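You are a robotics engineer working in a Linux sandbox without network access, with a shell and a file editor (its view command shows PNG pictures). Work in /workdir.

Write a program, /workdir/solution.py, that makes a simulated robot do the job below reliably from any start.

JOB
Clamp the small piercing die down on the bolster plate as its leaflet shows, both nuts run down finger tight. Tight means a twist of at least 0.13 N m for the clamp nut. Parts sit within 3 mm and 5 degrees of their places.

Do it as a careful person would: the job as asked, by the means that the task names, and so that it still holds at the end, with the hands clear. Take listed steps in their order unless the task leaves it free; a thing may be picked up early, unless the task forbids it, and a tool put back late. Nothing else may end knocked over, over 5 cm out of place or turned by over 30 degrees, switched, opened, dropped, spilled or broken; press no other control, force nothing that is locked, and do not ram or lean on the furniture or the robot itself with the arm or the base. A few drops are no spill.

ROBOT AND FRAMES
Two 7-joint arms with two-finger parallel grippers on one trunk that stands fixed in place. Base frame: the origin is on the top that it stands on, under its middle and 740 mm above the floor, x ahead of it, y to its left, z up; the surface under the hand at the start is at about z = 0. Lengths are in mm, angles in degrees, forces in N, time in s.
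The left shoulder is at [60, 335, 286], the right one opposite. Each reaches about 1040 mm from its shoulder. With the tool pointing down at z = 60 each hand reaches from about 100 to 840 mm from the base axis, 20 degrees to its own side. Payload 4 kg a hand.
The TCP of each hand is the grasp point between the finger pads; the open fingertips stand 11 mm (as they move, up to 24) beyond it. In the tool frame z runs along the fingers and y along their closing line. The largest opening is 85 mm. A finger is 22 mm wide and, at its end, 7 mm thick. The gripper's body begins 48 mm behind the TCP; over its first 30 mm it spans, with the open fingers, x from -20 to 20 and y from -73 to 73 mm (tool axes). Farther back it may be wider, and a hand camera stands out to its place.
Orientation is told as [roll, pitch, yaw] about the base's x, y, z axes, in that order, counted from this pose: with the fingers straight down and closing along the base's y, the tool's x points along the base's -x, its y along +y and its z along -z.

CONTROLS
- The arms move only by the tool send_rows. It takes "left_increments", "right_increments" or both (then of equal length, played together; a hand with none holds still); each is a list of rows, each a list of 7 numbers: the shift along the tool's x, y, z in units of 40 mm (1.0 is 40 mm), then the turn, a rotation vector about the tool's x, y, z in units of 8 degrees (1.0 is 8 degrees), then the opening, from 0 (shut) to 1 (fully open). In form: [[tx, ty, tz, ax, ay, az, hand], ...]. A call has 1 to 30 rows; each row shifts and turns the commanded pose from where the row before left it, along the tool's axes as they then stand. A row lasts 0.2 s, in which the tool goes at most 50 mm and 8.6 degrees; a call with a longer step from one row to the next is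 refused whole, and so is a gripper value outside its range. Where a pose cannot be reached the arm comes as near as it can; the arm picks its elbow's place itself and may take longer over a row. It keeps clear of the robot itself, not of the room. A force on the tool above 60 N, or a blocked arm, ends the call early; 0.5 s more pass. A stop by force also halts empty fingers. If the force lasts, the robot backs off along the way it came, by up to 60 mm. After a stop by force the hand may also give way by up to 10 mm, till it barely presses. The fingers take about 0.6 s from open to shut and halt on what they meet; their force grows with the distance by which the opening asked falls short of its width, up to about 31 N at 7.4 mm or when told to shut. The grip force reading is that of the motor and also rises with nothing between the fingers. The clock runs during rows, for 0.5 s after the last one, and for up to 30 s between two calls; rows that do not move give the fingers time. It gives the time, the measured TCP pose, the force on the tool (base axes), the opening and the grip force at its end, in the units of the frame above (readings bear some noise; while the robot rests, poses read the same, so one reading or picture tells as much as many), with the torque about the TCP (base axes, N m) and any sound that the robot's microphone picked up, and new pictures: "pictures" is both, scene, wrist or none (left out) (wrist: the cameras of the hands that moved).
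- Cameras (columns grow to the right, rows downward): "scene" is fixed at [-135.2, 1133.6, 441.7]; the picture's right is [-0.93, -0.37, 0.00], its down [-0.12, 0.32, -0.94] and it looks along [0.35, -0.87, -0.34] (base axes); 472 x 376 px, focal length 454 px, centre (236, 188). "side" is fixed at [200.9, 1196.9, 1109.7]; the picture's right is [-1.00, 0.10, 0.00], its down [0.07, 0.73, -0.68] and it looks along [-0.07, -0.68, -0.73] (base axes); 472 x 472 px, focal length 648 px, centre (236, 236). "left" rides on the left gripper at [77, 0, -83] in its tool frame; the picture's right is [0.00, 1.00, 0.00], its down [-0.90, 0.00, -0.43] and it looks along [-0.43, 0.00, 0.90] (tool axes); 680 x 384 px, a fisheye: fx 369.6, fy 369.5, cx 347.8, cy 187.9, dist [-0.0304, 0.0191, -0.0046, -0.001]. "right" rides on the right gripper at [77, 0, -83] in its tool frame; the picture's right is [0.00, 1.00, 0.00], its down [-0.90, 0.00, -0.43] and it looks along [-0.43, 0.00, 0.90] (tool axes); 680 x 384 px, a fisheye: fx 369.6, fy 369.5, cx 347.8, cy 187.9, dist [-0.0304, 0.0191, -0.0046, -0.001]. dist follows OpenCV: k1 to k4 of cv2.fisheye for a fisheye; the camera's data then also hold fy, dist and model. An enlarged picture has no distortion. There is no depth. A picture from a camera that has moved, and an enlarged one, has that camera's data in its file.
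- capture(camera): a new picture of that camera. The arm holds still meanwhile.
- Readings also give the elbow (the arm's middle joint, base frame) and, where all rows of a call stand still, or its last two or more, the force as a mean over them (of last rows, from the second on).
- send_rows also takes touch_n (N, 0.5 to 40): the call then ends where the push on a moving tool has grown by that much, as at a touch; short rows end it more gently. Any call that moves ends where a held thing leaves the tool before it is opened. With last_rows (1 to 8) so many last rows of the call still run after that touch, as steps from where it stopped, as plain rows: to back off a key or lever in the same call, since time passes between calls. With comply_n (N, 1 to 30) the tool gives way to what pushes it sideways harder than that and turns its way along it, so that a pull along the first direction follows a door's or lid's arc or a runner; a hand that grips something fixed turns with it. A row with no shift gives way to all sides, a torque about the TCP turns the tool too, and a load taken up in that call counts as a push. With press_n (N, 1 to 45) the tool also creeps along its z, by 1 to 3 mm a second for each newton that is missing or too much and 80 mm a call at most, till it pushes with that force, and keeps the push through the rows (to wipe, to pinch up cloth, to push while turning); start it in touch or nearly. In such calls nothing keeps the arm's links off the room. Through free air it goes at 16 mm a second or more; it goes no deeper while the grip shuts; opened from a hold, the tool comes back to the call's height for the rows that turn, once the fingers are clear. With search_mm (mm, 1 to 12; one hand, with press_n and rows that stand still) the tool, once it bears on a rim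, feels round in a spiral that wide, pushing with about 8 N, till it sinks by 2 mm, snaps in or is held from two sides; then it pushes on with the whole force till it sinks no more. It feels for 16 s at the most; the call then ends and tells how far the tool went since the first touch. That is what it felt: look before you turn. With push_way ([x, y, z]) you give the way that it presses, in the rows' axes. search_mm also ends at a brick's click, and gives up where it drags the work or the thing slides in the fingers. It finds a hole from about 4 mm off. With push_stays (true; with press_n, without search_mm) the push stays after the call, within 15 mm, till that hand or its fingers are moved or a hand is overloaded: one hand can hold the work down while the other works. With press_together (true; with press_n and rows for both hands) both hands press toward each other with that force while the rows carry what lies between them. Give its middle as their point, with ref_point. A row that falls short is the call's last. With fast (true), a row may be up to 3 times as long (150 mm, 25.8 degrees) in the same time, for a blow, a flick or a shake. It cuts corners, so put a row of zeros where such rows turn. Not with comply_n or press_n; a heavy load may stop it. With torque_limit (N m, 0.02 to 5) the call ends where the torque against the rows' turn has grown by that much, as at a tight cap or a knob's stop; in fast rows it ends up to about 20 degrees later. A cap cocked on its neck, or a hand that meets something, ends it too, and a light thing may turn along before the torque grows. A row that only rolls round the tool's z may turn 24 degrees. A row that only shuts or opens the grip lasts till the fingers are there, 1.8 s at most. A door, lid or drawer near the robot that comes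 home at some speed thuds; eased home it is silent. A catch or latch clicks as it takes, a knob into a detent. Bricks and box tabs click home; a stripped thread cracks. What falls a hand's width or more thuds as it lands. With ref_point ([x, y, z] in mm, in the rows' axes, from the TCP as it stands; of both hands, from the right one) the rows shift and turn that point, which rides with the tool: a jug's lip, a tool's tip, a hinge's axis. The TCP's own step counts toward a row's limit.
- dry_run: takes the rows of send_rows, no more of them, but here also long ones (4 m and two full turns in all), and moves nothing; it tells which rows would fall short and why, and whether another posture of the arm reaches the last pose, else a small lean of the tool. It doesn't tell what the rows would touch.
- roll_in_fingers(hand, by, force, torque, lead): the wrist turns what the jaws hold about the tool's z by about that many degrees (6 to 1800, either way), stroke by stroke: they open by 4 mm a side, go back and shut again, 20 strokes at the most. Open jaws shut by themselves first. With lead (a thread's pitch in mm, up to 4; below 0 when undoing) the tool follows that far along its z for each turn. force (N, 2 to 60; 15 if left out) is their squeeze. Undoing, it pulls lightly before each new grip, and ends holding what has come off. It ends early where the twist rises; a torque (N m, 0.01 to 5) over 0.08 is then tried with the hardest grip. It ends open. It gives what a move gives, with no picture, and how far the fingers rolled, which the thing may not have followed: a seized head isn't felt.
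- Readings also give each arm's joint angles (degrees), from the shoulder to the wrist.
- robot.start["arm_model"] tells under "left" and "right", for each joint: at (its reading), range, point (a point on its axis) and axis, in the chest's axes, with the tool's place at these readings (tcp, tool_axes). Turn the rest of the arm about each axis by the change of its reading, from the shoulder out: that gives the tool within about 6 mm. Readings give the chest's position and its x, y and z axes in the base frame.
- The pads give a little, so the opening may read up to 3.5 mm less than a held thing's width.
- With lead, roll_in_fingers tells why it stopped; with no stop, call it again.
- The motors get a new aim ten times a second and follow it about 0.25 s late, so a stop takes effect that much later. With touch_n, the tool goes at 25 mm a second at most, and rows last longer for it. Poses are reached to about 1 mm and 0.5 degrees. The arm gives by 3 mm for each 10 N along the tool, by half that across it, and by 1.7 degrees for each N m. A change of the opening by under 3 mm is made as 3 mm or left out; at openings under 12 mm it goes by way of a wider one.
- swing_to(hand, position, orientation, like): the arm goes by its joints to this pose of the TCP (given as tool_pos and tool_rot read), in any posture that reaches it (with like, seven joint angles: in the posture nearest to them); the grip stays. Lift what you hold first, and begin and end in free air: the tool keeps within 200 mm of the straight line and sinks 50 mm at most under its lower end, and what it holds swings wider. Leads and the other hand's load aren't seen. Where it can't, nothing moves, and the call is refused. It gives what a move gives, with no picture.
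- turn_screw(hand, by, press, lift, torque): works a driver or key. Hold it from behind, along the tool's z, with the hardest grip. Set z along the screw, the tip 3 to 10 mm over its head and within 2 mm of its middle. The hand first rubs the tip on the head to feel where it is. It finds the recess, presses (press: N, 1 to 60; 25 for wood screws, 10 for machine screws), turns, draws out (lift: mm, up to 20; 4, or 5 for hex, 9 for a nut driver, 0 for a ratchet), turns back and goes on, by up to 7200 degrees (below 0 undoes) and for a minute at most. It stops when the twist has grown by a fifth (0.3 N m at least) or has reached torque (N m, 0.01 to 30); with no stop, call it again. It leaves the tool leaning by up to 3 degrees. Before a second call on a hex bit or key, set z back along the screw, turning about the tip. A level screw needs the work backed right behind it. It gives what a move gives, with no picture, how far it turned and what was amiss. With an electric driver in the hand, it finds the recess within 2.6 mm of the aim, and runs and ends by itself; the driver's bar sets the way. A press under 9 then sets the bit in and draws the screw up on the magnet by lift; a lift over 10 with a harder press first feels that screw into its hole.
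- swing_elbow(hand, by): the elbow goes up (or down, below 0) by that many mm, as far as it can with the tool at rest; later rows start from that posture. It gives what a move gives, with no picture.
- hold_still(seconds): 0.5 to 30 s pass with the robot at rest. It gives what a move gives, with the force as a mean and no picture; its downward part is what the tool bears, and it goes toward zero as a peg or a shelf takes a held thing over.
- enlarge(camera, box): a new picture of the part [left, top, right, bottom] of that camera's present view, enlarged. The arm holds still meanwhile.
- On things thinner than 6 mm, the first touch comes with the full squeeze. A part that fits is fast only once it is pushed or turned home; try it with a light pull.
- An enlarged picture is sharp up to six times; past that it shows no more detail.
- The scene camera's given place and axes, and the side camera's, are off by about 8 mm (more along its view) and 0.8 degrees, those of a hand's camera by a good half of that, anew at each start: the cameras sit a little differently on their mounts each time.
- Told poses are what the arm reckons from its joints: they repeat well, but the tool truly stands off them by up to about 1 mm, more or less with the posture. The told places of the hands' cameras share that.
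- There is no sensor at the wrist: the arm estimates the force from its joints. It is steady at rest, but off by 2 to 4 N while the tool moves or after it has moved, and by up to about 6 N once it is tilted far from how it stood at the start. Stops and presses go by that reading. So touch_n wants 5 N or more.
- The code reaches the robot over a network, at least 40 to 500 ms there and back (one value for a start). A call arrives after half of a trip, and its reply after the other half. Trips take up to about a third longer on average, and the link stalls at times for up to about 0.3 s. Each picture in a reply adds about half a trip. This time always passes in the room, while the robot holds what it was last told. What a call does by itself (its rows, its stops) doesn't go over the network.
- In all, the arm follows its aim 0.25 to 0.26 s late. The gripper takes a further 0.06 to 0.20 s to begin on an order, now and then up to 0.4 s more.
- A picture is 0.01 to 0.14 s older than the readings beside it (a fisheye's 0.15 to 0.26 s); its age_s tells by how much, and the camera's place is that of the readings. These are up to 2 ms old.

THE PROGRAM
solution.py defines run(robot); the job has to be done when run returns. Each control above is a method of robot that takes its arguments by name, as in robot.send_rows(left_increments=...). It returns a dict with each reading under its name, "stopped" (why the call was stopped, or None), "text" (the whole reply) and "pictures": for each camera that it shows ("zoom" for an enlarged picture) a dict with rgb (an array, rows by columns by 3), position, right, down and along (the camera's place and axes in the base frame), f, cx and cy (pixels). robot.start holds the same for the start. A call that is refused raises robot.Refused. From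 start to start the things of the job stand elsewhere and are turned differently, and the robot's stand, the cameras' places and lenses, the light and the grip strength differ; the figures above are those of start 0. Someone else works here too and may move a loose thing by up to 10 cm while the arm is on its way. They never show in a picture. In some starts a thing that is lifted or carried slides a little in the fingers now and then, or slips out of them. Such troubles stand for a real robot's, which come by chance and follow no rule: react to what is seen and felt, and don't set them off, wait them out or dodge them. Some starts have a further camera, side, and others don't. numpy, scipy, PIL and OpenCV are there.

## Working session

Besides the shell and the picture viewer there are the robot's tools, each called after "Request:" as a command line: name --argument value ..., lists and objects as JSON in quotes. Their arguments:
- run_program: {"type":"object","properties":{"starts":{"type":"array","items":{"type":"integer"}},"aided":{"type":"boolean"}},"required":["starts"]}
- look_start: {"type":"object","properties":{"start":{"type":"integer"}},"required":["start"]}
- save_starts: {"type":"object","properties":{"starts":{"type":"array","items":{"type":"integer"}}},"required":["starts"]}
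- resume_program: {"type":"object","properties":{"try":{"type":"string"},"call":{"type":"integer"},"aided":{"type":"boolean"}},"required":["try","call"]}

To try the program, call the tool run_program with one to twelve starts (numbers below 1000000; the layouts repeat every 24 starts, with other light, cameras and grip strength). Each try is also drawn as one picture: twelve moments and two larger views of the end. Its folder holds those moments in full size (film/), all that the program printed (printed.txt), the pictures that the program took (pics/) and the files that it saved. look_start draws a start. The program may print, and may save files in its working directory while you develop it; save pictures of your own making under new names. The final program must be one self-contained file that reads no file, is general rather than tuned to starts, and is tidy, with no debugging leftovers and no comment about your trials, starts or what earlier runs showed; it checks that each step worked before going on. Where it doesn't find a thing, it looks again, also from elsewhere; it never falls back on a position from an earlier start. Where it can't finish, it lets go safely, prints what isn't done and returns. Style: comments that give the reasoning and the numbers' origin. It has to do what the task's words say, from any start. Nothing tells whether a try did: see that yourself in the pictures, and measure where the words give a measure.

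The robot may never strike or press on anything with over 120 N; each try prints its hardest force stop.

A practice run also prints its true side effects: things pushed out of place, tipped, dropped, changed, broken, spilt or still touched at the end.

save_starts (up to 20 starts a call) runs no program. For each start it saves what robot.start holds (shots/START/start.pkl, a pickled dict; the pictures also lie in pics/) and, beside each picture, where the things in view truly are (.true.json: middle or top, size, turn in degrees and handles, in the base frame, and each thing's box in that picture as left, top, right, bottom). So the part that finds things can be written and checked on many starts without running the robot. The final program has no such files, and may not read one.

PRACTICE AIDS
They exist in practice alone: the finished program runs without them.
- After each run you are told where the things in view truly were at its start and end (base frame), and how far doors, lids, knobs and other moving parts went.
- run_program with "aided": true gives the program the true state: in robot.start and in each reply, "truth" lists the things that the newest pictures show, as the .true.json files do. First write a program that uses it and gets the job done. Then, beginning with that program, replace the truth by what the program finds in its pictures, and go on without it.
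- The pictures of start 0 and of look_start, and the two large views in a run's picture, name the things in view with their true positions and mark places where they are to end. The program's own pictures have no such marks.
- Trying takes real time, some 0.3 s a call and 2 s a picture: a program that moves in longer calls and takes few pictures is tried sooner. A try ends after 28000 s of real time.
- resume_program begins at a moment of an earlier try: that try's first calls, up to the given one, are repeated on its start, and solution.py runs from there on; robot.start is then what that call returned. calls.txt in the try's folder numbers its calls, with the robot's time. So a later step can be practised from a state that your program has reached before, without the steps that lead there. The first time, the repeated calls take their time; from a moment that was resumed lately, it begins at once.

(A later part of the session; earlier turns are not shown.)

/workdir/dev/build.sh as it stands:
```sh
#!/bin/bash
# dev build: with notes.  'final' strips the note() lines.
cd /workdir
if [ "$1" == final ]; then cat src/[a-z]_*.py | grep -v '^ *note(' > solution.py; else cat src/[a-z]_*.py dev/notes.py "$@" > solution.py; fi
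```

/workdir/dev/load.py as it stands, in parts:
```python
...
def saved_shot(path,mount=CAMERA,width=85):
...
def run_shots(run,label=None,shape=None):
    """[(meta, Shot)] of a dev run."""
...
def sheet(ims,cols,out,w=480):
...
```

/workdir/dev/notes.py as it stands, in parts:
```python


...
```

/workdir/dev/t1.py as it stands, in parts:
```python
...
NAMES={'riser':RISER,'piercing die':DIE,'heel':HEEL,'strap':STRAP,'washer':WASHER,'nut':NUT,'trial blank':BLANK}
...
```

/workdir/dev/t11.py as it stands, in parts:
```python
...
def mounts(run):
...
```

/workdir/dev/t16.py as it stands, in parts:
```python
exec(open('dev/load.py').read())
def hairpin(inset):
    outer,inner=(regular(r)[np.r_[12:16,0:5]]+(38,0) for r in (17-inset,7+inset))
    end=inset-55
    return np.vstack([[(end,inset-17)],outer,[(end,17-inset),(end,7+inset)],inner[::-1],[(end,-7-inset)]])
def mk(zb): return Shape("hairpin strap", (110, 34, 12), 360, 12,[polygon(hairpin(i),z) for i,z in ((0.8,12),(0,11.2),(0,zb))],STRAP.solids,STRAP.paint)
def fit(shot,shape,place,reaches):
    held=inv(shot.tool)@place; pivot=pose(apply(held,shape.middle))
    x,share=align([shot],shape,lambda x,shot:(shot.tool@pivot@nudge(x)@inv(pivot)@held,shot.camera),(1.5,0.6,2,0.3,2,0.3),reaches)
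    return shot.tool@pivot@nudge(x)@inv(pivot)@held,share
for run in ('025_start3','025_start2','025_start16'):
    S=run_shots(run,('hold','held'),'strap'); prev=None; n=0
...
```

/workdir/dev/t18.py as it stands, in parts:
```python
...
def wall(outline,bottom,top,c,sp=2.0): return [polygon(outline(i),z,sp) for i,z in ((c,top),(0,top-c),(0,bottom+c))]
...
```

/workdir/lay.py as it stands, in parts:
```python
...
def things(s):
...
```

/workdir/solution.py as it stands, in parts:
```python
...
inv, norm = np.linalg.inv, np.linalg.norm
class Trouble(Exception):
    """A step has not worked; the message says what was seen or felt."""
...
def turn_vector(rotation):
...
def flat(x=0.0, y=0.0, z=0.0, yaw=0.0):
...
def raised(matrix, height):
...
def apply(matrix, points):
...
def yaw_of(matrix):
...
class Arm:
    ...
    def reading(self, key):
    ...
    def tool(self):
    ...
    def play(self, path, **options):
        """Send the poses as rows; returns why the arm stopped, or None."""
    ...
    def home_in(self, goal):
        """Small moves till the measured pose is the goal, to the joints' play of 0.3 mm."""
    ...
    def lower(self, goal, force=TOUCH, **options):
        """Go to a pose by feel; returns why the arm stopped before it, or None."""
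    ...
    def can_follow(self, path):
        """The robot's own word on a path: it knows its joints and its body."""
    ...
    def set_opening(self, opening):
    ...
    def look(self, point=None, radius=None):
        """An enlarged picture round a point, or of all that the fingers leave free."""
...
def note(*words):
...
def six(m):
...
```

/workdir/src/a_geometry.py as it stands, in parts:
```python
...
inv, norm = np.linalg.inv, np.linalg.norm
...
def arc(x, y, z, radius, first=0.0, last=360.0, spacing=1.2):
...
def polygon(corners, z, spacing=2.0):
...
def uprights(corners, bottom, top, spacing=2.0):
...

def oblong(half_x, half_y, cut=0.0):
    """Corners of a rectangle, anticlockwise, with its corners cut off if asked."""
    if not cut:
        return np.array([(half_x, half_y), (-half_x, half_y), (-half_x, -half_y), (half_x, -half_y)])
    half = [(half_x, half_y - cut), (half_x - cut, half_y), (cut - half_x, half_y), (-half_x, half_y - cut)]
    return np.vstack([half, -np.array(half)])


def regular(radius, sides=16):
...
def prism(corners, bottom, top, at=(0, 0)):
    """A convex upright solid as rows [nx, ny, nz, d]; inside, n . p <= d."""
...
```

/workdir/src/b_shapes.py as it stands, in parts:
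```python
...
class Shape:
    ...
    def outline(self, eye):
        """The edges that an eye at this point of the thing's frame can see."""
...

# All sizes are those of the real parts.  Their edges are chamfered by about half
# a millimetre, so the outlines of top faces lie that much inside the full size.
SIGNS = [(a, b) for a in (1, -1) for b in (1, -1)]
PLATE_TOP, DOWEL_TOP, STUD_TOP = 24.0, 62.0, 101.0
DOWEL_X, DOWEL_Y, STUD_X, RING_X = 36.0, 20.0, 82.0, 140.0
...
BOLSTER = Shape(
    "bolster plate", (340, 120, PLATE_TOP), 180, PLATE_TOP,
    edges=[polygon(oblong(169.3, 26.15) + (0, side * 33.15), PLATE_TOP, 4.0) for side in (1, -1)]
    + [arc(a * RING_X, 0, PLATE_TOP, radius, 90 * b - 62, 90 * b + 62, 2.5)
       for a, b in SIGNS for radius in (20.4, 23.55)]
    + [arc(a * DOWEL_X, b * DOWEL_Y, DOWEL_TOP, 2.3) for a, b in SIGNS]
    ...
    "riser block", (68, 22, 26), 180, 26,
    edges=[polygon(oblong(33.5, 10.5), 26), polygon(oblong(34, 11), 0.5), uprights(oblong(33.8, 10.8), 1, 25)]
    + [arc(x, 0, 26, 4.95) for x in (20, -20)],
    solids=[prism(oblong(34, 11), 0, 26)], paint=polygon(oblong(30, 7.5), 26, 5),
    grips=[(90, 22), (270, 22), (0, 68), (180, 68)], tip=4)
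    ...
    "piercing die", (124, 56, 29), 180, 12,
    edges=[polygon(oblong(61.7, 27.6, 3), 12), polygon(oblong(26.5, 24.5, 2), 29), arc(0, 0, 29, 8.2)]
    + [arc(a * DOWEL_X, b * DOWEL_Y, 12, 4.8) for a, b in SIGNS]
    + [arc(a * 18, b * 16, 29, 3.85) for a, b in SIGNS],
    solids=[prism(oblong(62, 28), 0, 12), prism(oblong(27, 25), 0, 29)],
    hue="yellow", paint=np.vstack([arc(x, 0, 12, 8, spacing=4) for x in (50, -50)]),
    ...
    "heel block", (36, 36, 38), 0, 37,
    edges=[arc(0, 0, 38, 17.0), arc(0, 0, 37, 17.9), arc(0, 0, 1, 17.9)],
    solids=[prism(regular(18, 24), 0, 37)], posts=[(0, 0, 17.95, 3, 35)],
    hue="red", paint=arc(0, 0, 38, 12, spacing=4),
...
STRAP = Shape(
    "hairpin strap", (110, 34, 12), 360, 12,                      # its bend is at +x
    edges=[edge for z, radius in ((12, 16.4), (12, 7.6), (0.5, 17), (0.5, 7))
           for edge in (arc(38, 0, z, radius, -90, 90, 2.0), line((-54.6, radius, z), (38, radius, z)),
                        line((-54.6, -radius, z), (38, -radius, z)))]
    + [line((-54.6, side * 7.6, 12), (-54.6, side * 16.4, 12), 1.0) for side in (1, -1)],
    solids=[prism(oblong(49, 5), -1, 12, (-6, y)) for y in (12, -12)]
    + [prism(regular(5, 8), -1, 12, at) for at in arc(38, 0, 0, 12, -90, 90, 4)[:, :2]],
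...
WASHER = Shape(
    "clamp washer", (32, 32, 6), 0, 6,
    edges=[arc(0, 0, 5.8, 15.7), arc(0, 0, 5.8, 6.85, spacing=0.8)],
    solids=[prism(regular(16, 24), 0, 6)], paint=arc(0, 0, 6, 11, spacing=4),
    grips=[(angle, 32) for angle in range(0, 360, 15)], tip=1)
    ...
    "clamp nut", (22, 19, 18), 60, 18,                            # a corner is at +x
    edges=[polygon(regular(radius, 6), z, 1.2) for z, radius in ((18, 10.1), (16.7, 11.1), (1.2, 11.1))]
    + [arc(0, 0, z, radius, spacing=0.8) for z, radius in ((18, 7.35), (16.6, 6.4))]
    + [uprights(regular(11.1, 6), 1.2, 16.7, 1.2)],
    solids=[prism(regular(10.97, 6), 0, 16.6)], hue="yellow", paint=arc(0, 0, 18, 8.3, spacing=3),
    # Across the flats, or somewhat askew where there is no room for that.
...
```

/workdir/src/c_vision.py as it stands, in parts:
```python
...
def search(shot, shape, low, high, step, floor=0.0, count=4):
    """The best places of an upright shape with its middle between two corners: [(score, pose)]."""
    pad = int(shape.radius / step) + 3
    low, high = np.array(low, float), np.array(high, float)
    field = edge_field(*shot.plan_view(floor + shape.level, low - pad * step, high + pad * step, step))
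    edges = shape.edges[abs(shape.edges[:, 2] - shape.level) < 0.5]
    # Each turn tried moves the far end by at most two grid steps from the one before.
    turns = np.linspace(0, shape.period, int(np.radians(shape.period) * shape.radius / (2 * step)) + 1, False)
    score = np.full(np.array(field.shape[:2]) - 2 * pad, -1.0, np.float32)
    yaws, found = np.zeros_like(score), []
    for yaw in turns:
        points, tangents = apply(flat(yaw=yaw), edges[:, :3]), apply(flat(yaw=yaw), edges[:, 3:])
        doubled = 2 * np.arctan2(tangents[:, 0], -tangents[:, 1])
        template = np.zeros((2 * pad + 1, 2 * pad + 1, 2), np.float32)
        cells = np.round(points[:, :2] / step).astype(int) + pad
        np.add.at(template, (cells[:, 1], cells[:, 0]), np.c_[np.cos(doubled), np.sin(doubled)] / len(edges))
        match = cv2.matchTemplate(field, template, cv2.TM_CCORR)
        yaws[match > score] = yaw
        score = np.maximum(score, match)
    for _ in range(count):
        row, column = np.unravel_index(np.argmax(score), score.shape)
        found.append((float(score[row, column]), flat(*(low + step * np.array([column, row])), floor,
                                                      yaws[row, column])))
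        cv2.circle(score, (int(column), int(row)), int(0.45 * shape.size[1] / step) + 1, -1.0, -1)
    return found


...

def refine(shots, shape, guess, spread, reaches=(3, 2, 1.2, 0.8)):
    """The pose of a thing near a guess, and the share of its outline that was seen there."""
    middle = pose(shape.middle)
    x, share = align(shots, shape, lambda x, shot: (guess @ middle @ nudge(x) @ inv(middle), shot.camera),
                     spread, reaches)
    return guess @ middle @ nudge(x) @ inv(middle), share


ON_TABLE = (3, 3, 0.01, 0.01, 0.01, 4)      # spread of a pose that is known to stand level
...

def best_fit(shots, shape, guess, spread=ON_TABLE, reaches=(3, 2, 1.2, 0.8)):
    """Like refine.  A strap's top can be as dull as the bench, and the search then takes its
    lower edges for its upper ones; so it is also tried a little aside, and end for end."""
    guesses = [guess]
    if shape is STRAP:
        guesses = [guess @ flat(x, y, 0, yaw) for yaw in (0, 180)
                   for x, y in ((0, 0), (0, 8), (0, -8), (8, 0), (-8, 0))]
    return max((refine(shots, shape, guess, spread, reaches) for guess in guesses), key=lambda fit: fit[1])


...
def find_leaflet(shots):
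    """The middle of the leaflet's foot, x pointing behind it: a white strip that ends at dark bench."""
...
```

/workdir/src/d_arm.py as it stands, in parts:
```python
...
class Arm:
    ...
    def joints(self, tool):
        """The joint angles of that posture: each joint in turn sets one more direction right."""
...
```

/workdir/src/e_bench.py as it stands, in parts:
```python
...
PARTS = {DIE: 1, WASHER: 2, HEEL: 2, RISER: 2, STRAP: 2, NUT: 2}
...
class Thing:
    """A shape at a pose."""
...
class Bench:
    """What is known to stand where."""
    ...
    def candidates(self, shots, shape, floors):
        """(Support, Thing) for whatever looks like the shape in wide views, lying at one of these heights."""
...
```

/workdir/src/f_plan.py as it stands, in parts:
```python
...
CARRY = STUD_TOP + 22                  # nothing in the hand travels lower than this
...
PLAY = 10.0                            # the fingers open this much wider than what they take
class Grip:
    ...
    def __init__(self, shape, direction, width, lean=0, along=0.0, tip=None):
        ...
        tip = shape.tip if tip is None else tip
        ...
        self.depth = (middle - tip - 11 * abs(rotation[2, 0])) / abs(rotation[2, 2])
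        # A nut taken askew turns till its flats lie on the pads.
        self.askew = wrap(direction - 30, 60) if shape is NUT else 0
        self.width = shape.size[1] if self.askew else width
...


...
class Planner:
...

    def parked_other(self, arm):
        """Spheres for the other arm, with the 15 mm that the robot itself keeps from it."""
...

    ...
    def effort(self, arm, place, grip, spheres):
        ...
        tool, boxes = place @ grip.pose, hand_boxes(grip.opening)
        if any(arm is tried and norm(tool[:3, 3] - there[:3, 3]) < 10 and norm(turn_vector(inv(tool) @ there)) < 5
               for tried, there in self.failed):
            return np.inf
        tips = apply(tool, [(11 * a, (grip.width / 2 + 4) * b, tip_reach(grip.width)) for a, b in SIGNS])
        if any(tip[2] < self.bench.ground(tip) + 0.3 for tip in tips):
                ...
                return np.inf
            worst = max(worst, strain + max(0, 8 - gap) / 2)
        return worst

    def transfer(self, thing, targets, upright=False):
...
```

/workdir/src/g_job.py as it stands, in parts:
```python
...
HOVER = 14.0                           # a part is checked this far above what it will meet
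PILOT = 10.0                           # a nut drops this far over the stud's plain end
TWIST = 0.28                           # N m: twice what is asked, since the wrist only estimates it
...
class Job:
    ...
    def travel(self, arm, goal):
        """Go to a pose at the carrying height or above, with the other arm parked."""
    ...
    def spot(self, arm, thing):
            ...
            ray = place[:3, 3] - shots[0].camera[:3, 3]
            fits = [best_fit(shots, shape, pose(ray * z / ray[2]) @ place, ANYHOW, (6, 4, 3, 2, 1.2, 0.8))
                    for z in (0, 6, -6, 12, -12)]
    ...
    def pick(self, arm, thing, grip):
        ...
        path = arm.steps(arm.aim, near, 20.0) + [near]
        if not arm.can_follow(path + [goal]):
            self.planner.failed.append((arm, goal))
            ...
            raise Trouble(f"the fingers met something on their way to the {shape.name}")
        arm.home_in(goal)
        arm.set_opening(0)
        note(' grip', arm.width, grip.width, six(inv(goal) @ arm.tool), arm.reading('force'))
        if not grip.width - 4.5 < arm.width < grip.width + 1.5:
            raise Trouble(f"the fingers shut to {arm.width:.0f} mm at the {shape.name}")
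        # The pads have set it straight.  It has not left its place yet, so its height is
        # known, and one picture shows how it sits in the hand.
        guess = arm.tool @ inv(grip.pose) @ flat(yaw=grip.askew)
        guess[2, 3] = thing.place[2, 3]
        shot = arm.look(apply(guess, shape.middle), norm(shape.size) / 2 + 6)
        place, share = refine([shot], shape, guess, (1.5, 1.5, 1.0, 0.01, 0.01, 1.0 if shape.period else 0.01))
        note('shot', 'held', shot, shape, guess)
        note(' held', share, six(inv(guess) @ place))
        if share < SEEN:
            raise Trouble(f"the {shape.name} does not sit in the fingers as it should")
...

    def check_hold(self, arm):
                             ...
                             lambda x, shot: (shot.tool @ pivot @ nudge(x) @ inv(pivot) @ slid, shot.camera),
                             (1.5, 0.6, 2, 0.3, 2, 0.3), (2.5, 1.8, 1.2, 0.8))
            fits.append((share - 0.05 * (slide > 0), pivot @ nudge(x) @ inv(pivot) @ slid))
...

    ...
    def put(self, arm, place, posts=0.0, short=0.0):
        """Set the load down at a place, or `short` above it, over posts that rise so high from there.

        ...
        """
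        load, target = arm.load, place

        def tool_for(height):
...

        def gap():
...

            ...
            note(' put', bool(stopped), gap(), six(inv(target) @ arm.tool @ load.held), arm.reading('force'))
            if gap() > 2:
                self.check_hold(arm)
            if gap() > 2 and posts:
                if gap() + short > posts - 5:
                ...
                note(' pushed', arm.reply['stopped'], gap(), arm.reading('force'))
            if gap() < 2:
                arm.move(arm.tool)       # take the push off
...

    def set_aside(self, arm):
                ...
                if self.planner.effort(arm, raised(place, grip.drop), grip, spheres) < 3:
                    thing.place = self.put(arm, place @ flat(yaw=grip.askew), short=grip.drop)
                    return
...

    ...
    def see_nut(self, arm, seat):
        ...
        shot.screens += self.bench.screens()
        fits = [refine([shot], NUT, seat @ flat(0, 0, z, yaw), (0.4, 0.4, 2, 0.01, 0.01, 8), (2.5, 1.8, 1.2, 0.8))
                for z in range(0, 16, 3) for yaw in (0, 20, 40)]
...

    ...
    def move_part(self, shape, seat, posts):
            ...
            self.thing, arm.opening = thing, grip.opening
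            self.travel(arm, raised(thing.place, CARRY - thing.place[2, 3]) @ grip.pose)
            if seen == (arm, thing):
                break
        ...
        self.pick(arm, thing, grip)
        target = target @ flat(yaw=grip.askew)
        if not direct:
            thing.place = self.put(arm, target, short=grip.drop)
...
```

```bash
cd /workdir
python3 - <<'EOF'
s=open('src/a_geometry.py').read()
s=s.replace('''def oblong(half_x''','''def wall(corners, bottom, top, chamfer, spacing=2.0):
    """The three edges that a chamfered wall shows from above; corners(inset) gives its outline."""
    return np.vstack([polygon(corners(inset), z, spacing)
                      for inset, z in ((chamfer, top), (0, top - chamfer), (0, bottom + chamfer))])


def rim(x, y, radius, top, chamfer, spacing=1.2):
    """The two edges of a chamfered hole, or of a round top if the chamfer is below 0."""
    return np.vstack([arc(x, y, top, radius + chamfer, spacing=spacing),
                      arc(x, y, top - abs(chamfer), radius, spacing=spacing)])


def oblong(half_x''')
open('src/a_geometry.py','w').write(s)

s=open('src/b_shapes.py').read()
s=s.replace('''# All sizes are those of the real parts.  Their edges are chamfered by about half
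# a millimetre, so the outlines of top faces lie that much inside the full size.
''','''def hairpin(inset):
    """Corners of a strap: two legs of 10 mm with a slot of 14 mm between them, and the bend at +x."""
    outer, inner = (regular(radius)[np.r_[12:16, 0:5]] + (38, 0) for radius in (17 - inset, 7 + inset))
    end = inset - 55
    return np.vstack([(end, inset - 17), outer, (end, 17 - inset), (end, 7 + inset), inner[::-1], (end, -7 - inset)])


# All sizes are those of the real parts.  Both edges of each chamfer are given: with
# only one, a part seems larger or smaller, and so nearer or farther, than it is.
''')
s=s.replace('''    edges=[polygon(oblong(33.5, 10.5), 26), polygon(oblong(34, 11), 0.5), uprights(oblong(33.8, 10.8), 1, 25)]
    + [arc(x, 0, 26, 4.95) for x in (20, -20)],
''','''    edges=[wall(lambda inset: oblong(34 - inset, 11 - inset), 0, 26, 0.5), uprights(oblong(34, 11), 1, 25),
           rim(DOWEL_Y, 0, 4.4, 26, 0.5), rim(-DOWEL_Y, 0, 4.4, 26, 0.5)],
''')
s=s.replace('''    edges=[polygon(oblong(61.7, 27.6, 3), 12), polygon(oblong(26.5, 24.5, 2), 29), arc(0, 0, 29, 8.2)]
    + [arc(a * DOWEL_X, b * DOWEL_Y, 12, 4.8) for a, b in SIGNS]
    + [arc(a * 18, b * 16, 29, 3.85) for a, b in SIGNS],
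''','''    edges=[wall(lambda inset: oblong(62 - inset, 28 - inset, 3), 0, 12, 0.5),
           wall(lambda inset: oblong(27 - inset, 25 - inset, 2), 11.5, 29, 0.5), rim(0, 0, 7.8, 29, 0.5)]
    + [rim(a * DOWEL_X, b * DOWEL_Y, 4.4, 12, 0.5) for a, b in SIGNS]
    + [rim(a * 18, b * 16, 3.4, 29, 0.5) for a, b in SIGNS],
''')
s=s.replace('''    edges=[arc(0, 0, 38, 17.0), arc(0, 0, 37, 17.9), arc(0, 0, 1, 17.9)],''','''    edges=[rim(0, 0, 18, 38, -1), arc(0, 0, 1, 18)],''')
s=s.replace("posts=[(0, 0, 17.95, 3, 35)]","posts=[(0, 0, 18, 3, 35)]")
old=s[s.index('    "hairpin strap"'):s.index("    solids=[prism(oblong(49, 5)")]
s=s.replace(old,'''    "hairpin strap", (110, 34, 12), 360, 12,
    edges=[wall(hairpin, 0, 12, 0.8)],
''')
s=s.replace('''    edges=[arc(0, 0, 5.8, 15.7), arc(0, 0, 5.8, 6.85, spacing=0.8)],''','''    edges=[rim(0, 0, 16, 6, -0.4), rim(0, 0, 6.5, 6, 0.4, 0.8), arc(0, 0, 0.4, 16)],''')
old=s[s.index('    edges=[polygon(regular(radius, 6)'):s.index("    solids=[prism(regular(10.97, 6)")]
s=s.replace(old,'''    edges=[wall(lambda inset: regular(11 - 1.15 * inset, 6), 0, 18, 1.05, 1.2), rim(0, 0, 6.3, 18, 1.05, 0.8),
           uprights(regular(11, 6), 1, 17, 1.2)],
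''')
open('src/b_shapes.py','w').write(s)
s=open('src/c_vision.py').read()
s=s.replace("def refine(shots, shape, guess, spread, reaches=(3, 2, 1.2, 0.8)):","def refine(shots, shape, guess, spread, reaches=NARROWING):")
s=s.replace("def best_fit(shots, shape, guess, spread=ON_TABLE, reaches=(3, 2, 1.2, 0.8)):","def best_fit(shots, shape, guess, spread=ON_TABLE, reaches=NARROWING):")
s=s.replace("def refine(shots","NARROWING = (3, 2, 1.2, 0.8, 0.4)           # down to less than the width of a chamfer\n\n\ndef refine(shots")
s=s.replace("abs(shape.edges[:, 2] - shape.level) < 0.5]","abs(shape.edges[:, 2] - shape.level) < 0.3]")
open('src/c_vision.py','w').write(s)
s=open('src/g_job.py').read()
s=s.replace("(6, 4, 3, 2, 1.2, 0.8))","(6, 4) + NARROWING)").replace("(1.5, 0.6, 2, 0.3, 2, 0.3), (2.5, 1.8, 1.2, 0.8))","(1.5, 0.6, 2, 0.3, 2, 0.3), NARROWING)")
s=s.replace("(0.4, 0.4, 2, 0.01, 0.01, 8), (2.5, 1.8, 1.2, 0.8))","(0.4, 0.4, 2, 0.01, 0.01, 8))")
open('src/g_job.py','w').write(s)
EOF
cat dev/t2.py; cat dev/t11.py; grep -n "stock" runs/025_start3/printed.txt | head -14
```

```text
exec(open('dev/t1.py').read().split('if __name__')[0])
for f in sys.argv[1:]:
    s=int(f.split('start')[1].strip('/'))
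    shots=shots_of(f+'/log.pkl'); T=lay.things(s)
    print('start',s)
    t0=time.time(); sc,lf=find_leaflet(shots); tl=[t for t in T if 'clamping leaflet' in t['name']][0]
    print('  leaflet',round(sc,2),apply(lf,[96,0,0]),yaw_of(lf).round(),tl['centre'],tl['yaw']+90,round(time.time()-t0,1))
    t0=time.time(); b=sightings(shots,BOLSTER); print('  bolster',[(round(a,2),p[:2,3].tolist(),yaw_of(p).round()) for a,p in b[:3]],round(time.time()-t0,1))
    for n,sh in NAMES.items():
        t0=time.time(); r=sightings(shots,sh,12 if sh is WASHER else 0)
        tr=[t for t in T if n in t['name'] and 'rest' not in t['name']]
        o=[]
        for a,p in r[:5]:
            d=[norm(p[:2,3]-t['centre'][:2]) for t in tr]; k=int(np.argmin(d)) if d else None
            if d and d[k]<15: o.append(f"{a:.2f} ok{d[k]:.0f}/{wrap(yaw_of(p)-tr[k]['yaw']+(90 if sh is RISER else 30 if sh is NUT else 0),sh.period or 1e-3):.0f}")
            else: o.append(f"{a:.2f} FALSE{p[:2,3].round().tolist()}")
        print('  ',n,len(tr),'|',', '.join(o),f't={time.time()-t0:.1f}')
exec(open('dev/load.py').read())
import re
# in-hand pictures of a run: compare table-z with scale-z
def mounts(run):
    out={}
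    for l in open(run+'/printed.txt'):
        if l.startswith('calibrate'):
            v=re.findall(r'\[(.*?)\]',l); out[l.split()[1]]=(CAMERA@nudge(np.array(v[0].split(),float)),nudge(np.array(v[1].split(),float)))
    return out
if __name__=="__main__":
  for f in sorted(glob.glob(sys.argv[1]+'/pics/*zoom.json')):
    j=json.load(open(f)); print(f[-14:],j['position'],round(j['f']))
19:stock piercing die 1.77 [119.5  133.28   0.  ] 0.5
20:stock clamp washer 2.16 [389.39 -93.21  12.  ] 0.0
21:stock clamp washer 2.1 [393.71 -39.52  12.  ] 0.0
22:stock heel block 2.05 [316.17 586.92   0.  ] 0.0
23:stock heel block 2.0 [188.34 211.27   0.  ] 0.0
24:stock riser block 1.85 [240.88 514.22  -0.  ] 118.44
25:stock riser block 1.78 [386.06 438.4    0.  ] 115.14
26:stock hairpin strap 2.04 [186.07  -0.28  -0.  ] 90.51
27:stock hairpin strap 1.85 [545.81 -52.28   0.  ] 120.34
28:stock clamp nut 1.83 [490.91  45.46   0.  ] 7.09
29:stock clamp nut 1.65 [ 223.5  -183.21   -0.  ] 2.29
249:stock hairpin strap 2.03 [183.91 166.68  -0.  ] -10.75
```

```bash
cd /workdir && cat dev/t1.py | head -30; cat > dev/t19.py <<'EOF'
# take_stock on the survey pictures of a run, compared with the truth
exec(open('dev/t1.py').read().split('if __name__')[0])
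exec(open('dev/t11.py').read().split('\n',1)[1].split('if __name__')[0])
def survey_shots(run):
    M=mounts(run); out=[]
    for f in sorted(glob.glob(run+'/pics/*zoom.json')):
        j=json.load(open(f))
        if j['f']<520 and j['position'][2]>370 and cv2.imread(f.replace('.json','.png')).shape[0]<500:
            out.append(f)
        if len(out)==6: break
    return [saved_shot(f.replace('.json','.png'),M['left' if k<3 else 'right'][0]) for k,f in enumerate(out)],M
if __name__=='__main__':
  for run in sys.argv[1:]:
    s=int(run.split('start')[1]); shots,M=survey_shots('runs/'+run); T=lay.things(s%24); b=Bench(); b.bolster=Thing(BOLSTER,M['right'][1]); b.leaflet=find_leaflet(shots)[1]
    print(run,len(shots))
    for n,sh in NAMES.items():
        if sh not in PARTS: continue
        tr=[t for t in T if n in t['name'] and 'rest' not in t['name']]; o=[]
        for a,t in sorted(b.candidates(shots,sh,[0,12] if sh is WASHER else [0]),key=lambda f:-f[0]):
            d=min(norm(t.place[:2,3]-q['centre'][:2]) for q in tr)
            o.append(f"{a:.2f} "+(f"ok{d:.0f}" if d<15 else "FALSE"))
        print('  ',n,', '.join(o),flush=True)
EOF
(python3 dev/t19.py 025_start3 025_start2 025_start5 > /tmp/a.txt 2>&1 & python3 dev/t19.py 025_start12 025_start14 025_start16 > /tmp/b.txt 2>&1; wait); cat /tmp/a.txt /tmp/b.txt; grep -h "^stock" runs/025_start{2,16}/printed.txt | cut -c1-40 | head -24
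```

```text
exec(open('dev/load.py').read())
import lay
NAMES={'riser':RISER,'piercing die':DIE,'heel':HEEL,'strap':STRAP,'washer':WASHER,'nut':NUT,'trial blank':BLANK}
def shots_of(f):
    log,_=pickle.load(open(f,'rb'))
    return [Shot(p,t,CAMERA,[box_solid(b) for b in hand_boxes(85)[:6]]) for a,p,t in log]
if __name__=="__main__":
  print([(t['name'],t['centre'],t.get('yaw'),t.get('size')) for t in lay.things(2)])
Traceback (most recent call last):
  File "/workdir/dev/t19.py", line 14, in <module>
    s=int(run.split('start')[1]); shots,M=survey_shots('runs/'+run); T=lay.things(s%24); b=Bench(); b.bolster=Thing(BOLSTER,M['right'][1]); b.leaflet=find_leaflet(shots)[1]
                                                                                                                                                      ~~~~~~~~~~~~^^^^^^^
  File "/workdir/src/c_vision.py", line 212, in find_leaflet
    _, score, _, cell = cv2.minMaxLoc(cv2.matchTemplate(
                                      ~~~~~~~~~~~~~~~~~^
cv2.error: OpenCV(4.12.0) :-1: error: (-5:Bad argument) in function 'matchTemplate'
> Overload resolution failed:
>  - image is not a numpy array, neither a scalar
>  - Expected Ptr<cv::UMat> for argument 'image'

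Traceback (most recent call last):
  File "/workdir/dev/t19.py", line 14, in <module>
    s=int(run.split('start')[1]); shots,M=survey_shots('runs/'+run); T=lay.things(s%24); b=Bench(); b.bolster=Thing(BOLSTER,M['right'][1]); b.leaflet=find_leaflet(shots)[1]
                                                                                                                                                      ~~~~~~~~~~~~^^^^^^^
  File "/workdir/src/c_vision.py", line 212, in find_leaflet
    _, score, _, cell = cv2.minMaxLoc(cv2.matchTemplate(
                                      ~~~~~~~~~~~~~~~~~^
cv2.error: OpenCV(4.12.0) :-1: error: (-5:Bad argument) in function 'matchTemplate'
> Overload resolution failed:
>  - image is not a numpy array, neither a scalar
>  - Expected Ptr<cv::UMat> for argument 'image'

stock piercing die 1.85 [231.31 516.46  
stock clamp washer 2.19 [329.85 -51.98  
stock clamp washer 2.14 [ 305.23 -100.  
stock heel block 1.96 [ 43.58 209.81  -0
stock heel block 1.79 [581.82 490.74  -0
stock riser block 1.92 [140.88 170.92  -
stock riser block 1.83 [393.07 168.91  -
stock hairpin strap 1.91 [117.88 -49.99 
stock hairpin strap 1.78 [ 476.71 -127.9
stock clamp nut 1.81 [215.53 198.4    0.
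stock clamp nut 1.81 [167.97  77.83   0.
stock piercing die 1.81 [ 80.68 209.76  
stock clamp washer 2.26 [ 249.94 -170.31
stock clamp washer 1.99 [ 243.37 -116.74
stock heel block 2.05 [319.34 380.5   -0
stock heel block 1.98 [394.8  105.37   0
stock riser block 2.07 [336.43 513.15  -
stock riser block 2.04 [176.22 392.27  -
stock hairpin strap 1.9 [151.59  54.08  
stock hairpin strap 1.78 [ 348.86 -113.4
stock clamp nut 1.83 [212.22 219.64   0.
stock clamp nut 1.76 [170.37 -89.74  -0.
```

```bash
cd /workdir && ls runs/025_start2/pics | head -50 | tr '\n' ' '; for f in $(ls runs/025_start2/pics/*zoom.json | head -9); do python3 -c "
import json,cv2;j=json.load(open('$f'));print(j['f'],j['position'],cv2.imread('$f'.replace('.json','.png')).shape)"; done
```

```text
000_left.json 000_left.png 000_right.json 000_right.png 000_scene.json 000_scene.png 000_side.json 000_side.png 006_zoom.json 006_zoom.png 009_zoom.json 009_zoom.png 011_zoom.json 011_zoom.png 014_zoom.json 014_zoom.png 016_zoom.json 016_zoom.png 019_zoom.json 019_zoom.png 021_zoom.json 021_zoom.png 025_zoom.json 025_zoom.png 028_zoom.json 028_zoom.png 030_zoom.json 030_zoom.png 033_zoom.json 033_zoom.png 035_zoom.json 035_zoom.png 038_zoom.json 038_zoom.png 040_zoom.json 040_zoom.png 043_zoom.json 043_zoom.png 059_zoom.json 059_zoom.png 064_zoom.json 064_zoom.png 065_zoom.json 065_zoom.png 076_zoom.json 076_zoom.png 078_zoom.json 078_zoom.png 094_zoom.json 094_zoom.png 312.1 [469.4, 578.5, 387.8] (680, 680, 3)
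312.1 [227.2, 624.6, 388.8] (680, 680, 3)
312.1 [355.4, 225.2, 388.8] (680, 680, 3)
683.8 [222.0, 115.6, 322.9] (680, 680, 3)
464.7 [311.9, 134.3, 234.2] (680, 680, 3)
471.2 [373.7, 143.5, 233.2] (680, 680, 3)
700.1 [281.1, 285.3, 323.7] (680, 680, 3)
312.1 [294.2, 7.6, 389.3] (680, 680, 3)
312.1 [494.8, -57.7, 389.0] (680, 680, 3)
```

```bash
cd /workdir && sed -i "s/if j\['f'\]<520 and .*/if abs(j['f']-312)<25 and j['position'][2]>380:/" dev/t19.py && (python3 dev/t19.py 025_start3 025_start2 025_start5 > /tmp/a.txt 2>&1 & python3 dev/t19.py 025_start12 025_start14 025_start16 > /tmp/b.txt 2>&1; wait); cat /tmp/a.txt /tmp/b.txt
```

```text
025_start3 6
   riser 1.95 ok1, 1.87 ok0, 1.07 FALSE, 0.96 FALSE
   piercing die 1.66 ok1
   heel 2.04 ok1, 1.97 ok1, 0.86 FALSE, 0.79 FALSE, 0.68 FALSE
   strap 1.97 ok1, 1.77 ok1, 1.17 FALSE, 0.98 FALSE, 0.89 FALSE
   washer 2.08 ok1, 2.07 ok1, 1.71 ok4, 1.71 ok4
   nut 1.88 ok1, 1.79 ok0
025_start2 6
   riser 1.85 ok2, 1.84 ok2, 1.00 FALSE, 0.93 FALSE
   piercing die 1.76 ok1
   heel 1.80 ok2, 1.71 ok2, 1.03 FALSE
   strap 1.84 ok1, 1.78 ok0, 1.31 FALSE, 0.97 FALSE, 0.96 FALSE
   washer 1.98 ok1, 1.97 ok1, 1.71 ok9, 1.66 ok4
   nut 1.79 ok2, 1.77 ok3, 1.11 FALSE
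025_start5 6
   riser 1.90 ok1, 1.85 ok0
   piercing die 1.87 ok1
   heel 1.99 ok1, 1.67 ok1
   strap 1.88 ok1, 1.76 ok1, 1.28 FALSE, 1.25 FALSE, 0.88 FALSE
   washer 2.03 ok1, 2.00 ok1, 1.76 ok4, 1.76 ok3
   nut 1.72 ok2, 1.69 ok3, 0.79 FALSE
025_start12 6
   riser 2.02 ok0, 1.96 ok1, 0.98 FALSE, 0.93 FALSE
   piercing die 1.57 ok0
   heel 2.01 ok1, 1.94 ok1
   strap 1.83 ok6, 1.81 ok7, 1.45 FALSE, 1.38 FALSE, 0.92 FALSE
   washer 2.05 ok3, 2.03 ok2, 1.72 ok9, 1.69 ok6
   nut 1.81 ok1, 1.75 ok1
025_start14 6
   riser 1.93 ok2, 1.79 ok2
   piercing die 1.54 ok3
   heel 2.00 ok3, 1.87 ok2
   strap 1.83 ok2, 1.71 ok1, 1.00 FALSE, 1.00 FALSE, 0.89 FALSE
   washer 2.16 ok1, 2.11 ok2, 1.78 ok8, 1.69 ok4
   nut 1.77 ok3, 1.76 ok2, 0.85 FALSE
025_start16 6
   riser 2.14 ok1, 2.04 ok0, 0.93 FALSE, 0.88 FALSE
   piercing die 1.63 ok1, 0.74 FALSE
   heel 1.97 ok1, 1.92 ok2
   strap 1.94 ok1, 1.79 ok1, 1.21 FALSE, 0.96 FALSE, 0.95 FALSE
   washer 2.12 ok1, 1.91 ok1, 1.75 ok6, 1.68 ok8
   nut 1.80 ok2, 1.74 ok2, 1.16 FALSE, 0.88 FALSE
```

```bash
cd /workdir && python3 - <<'EOF'
s=open('src/g_job.py').read()
s=s.replace('''        if not grip.width - 4.5 < arm.width < grip.width + 1.5:
''','''        if not grip.width - 4.5 < arm.width < grip.opening - PLAY + 1.5:
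''')
s=s.replace('''        guess = arm.tool @ inv(grip.pose) @ flat(yaw=grip.askew)
        guess[2, 3] = thing.place[2, 3]
        shot = arm.look(apply(guess, shape.middle), norm(shape.size) / 2 + 6)
        place, share = refine([shot], shape, guess, (1.5, 1.5, 1.0, 0.01, 0.01, 1.0 if shape.period else 0.01))
''','''        guess = arm.tool @ inv(grip.pose)
        guess[2, 3] = thing.place[2, 3]
        shot = arm.look(apply(guess, shape.middle), norm(shape.size) / 2 + 6)
        spread = (1.5, 1.5, 1.0, 0.01, 0.01, 1 + abs(grip.askew) / 4 if shape.period else 0.01)
        place, share = max((refine([shot], shape, guess @ flat(yaw=yaw), spread) for yaw in {0, grip.askew}),
                           key=lambda fit: fit[1])
''')
s=s.replace('''        load, target = arm.load, place
''','''        load = arm.load
        target = place = place @ flat(yaw=yaw_of(load.grip.pose @ load.held) if load.grip.askew else 0)
''')
s=s.replace("self.put(arm, place @ flat(yaw=grip.askew), short=grip.drop)","self.put(arm, place, short=grip.drop)")
s=s.replace("        target = target @ flat(yaw=grip.askew)\n","")
s=s.replace("if gap() > 2:","if gap() > DOWN_WITHIN:").replace("if gap() > 2 and posts:","if gap() > DOWN_WITHIN and posts:").replace("if gap() < 2:","if gap() < DOWN_WITHIN:")
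s=s.replace("PILOT = 10.0 ","DOWN_WITHIN = 2.5                      # the arm and the pictures tell a height to about 1 mm each\nPILOT = 10.0 ")
s=s.replace('''            self.travel(arm, raised(thing.place, CARRY - thing.place[2, 3]) @ grip.pose)
            if seen''','''            with self.planner.trying(arm, thing.place @ grip.pose):
                self.travel(arm, raised(thing.place, CARRY - thing.place[2, 3]) @ grip.pose)
            if seen''')
old=s[s.index("        if not arm.can_follow(path"):s.index("        arm.home_in(goal)\n        arm.set_opening(0)")]
s=s.replace(old,'''        with self.planner.trying(arm, goal):
            if not arm.can_follow(path + [goal]):
                raise Trouble(f"the {arm.name} arm cannot get at the {shape.name} that way")
            stopped = arm.play(path)
            if not stopped:
                arm.home_in(near)
                stopped = arm.lower(goal)
            note(' down', stopped, six(inv(goal) @ arm.tool), arm.reading('force'))
            if stopped and arm.tool[2, 3] > goal[2, 3] + 1.5:
                raise Trouble(f"the fingers met something on their way to the {shape.name}")
''')
open('src/g_job.py','w').write(s)
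s=open('src/f_plan.py').read()
s=s.replace('''    def parked_other(self''','''    @contextlib.contextmanager
    def trying(self, arm, tool):
        """If the way to a grip runs into trouble, later plans keep away from that grip."""
        try:
            yield
        except Trouble:
            self.failed.append((arm, tool))
            raise

    def parked_other(self''')
s=s.replace('''        if any(arm is tried and norm(tool[:3, 3] - there[:3, 3]) < 10 and norm(turn_vector(inv(tool) @ there)) < 5
               for tried, there in self.failed):
            return np.inf
''','''        failures = sum(arm is tried and norm(tool[:3, 3] - there[:3, 3]) < 20
                       and norm(turn_vector(inv(tool) @ there)) < 25 for tried, there in self.failed)
''')
s=s.replace('''            worst = max(worst, strain + max(0, 8 - gap) / 2)
        return worst
''','''            worst = max(worst, strain + max(0, 8 - gap) / 2)
        return worst + 10 * failures
''')
s=s.replace("        # A nut taken askew turns till its flats lie on the pads.\n","        # A nut taken askew may turn till its flats lie on the pads.\n")
open('src/f_plan.py','w').write(s)
EOF
dev/build.sh; python3 -m pyflakes solution.py 2>&1 | head
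```

```text
python3.13: No module named pyflakes
```

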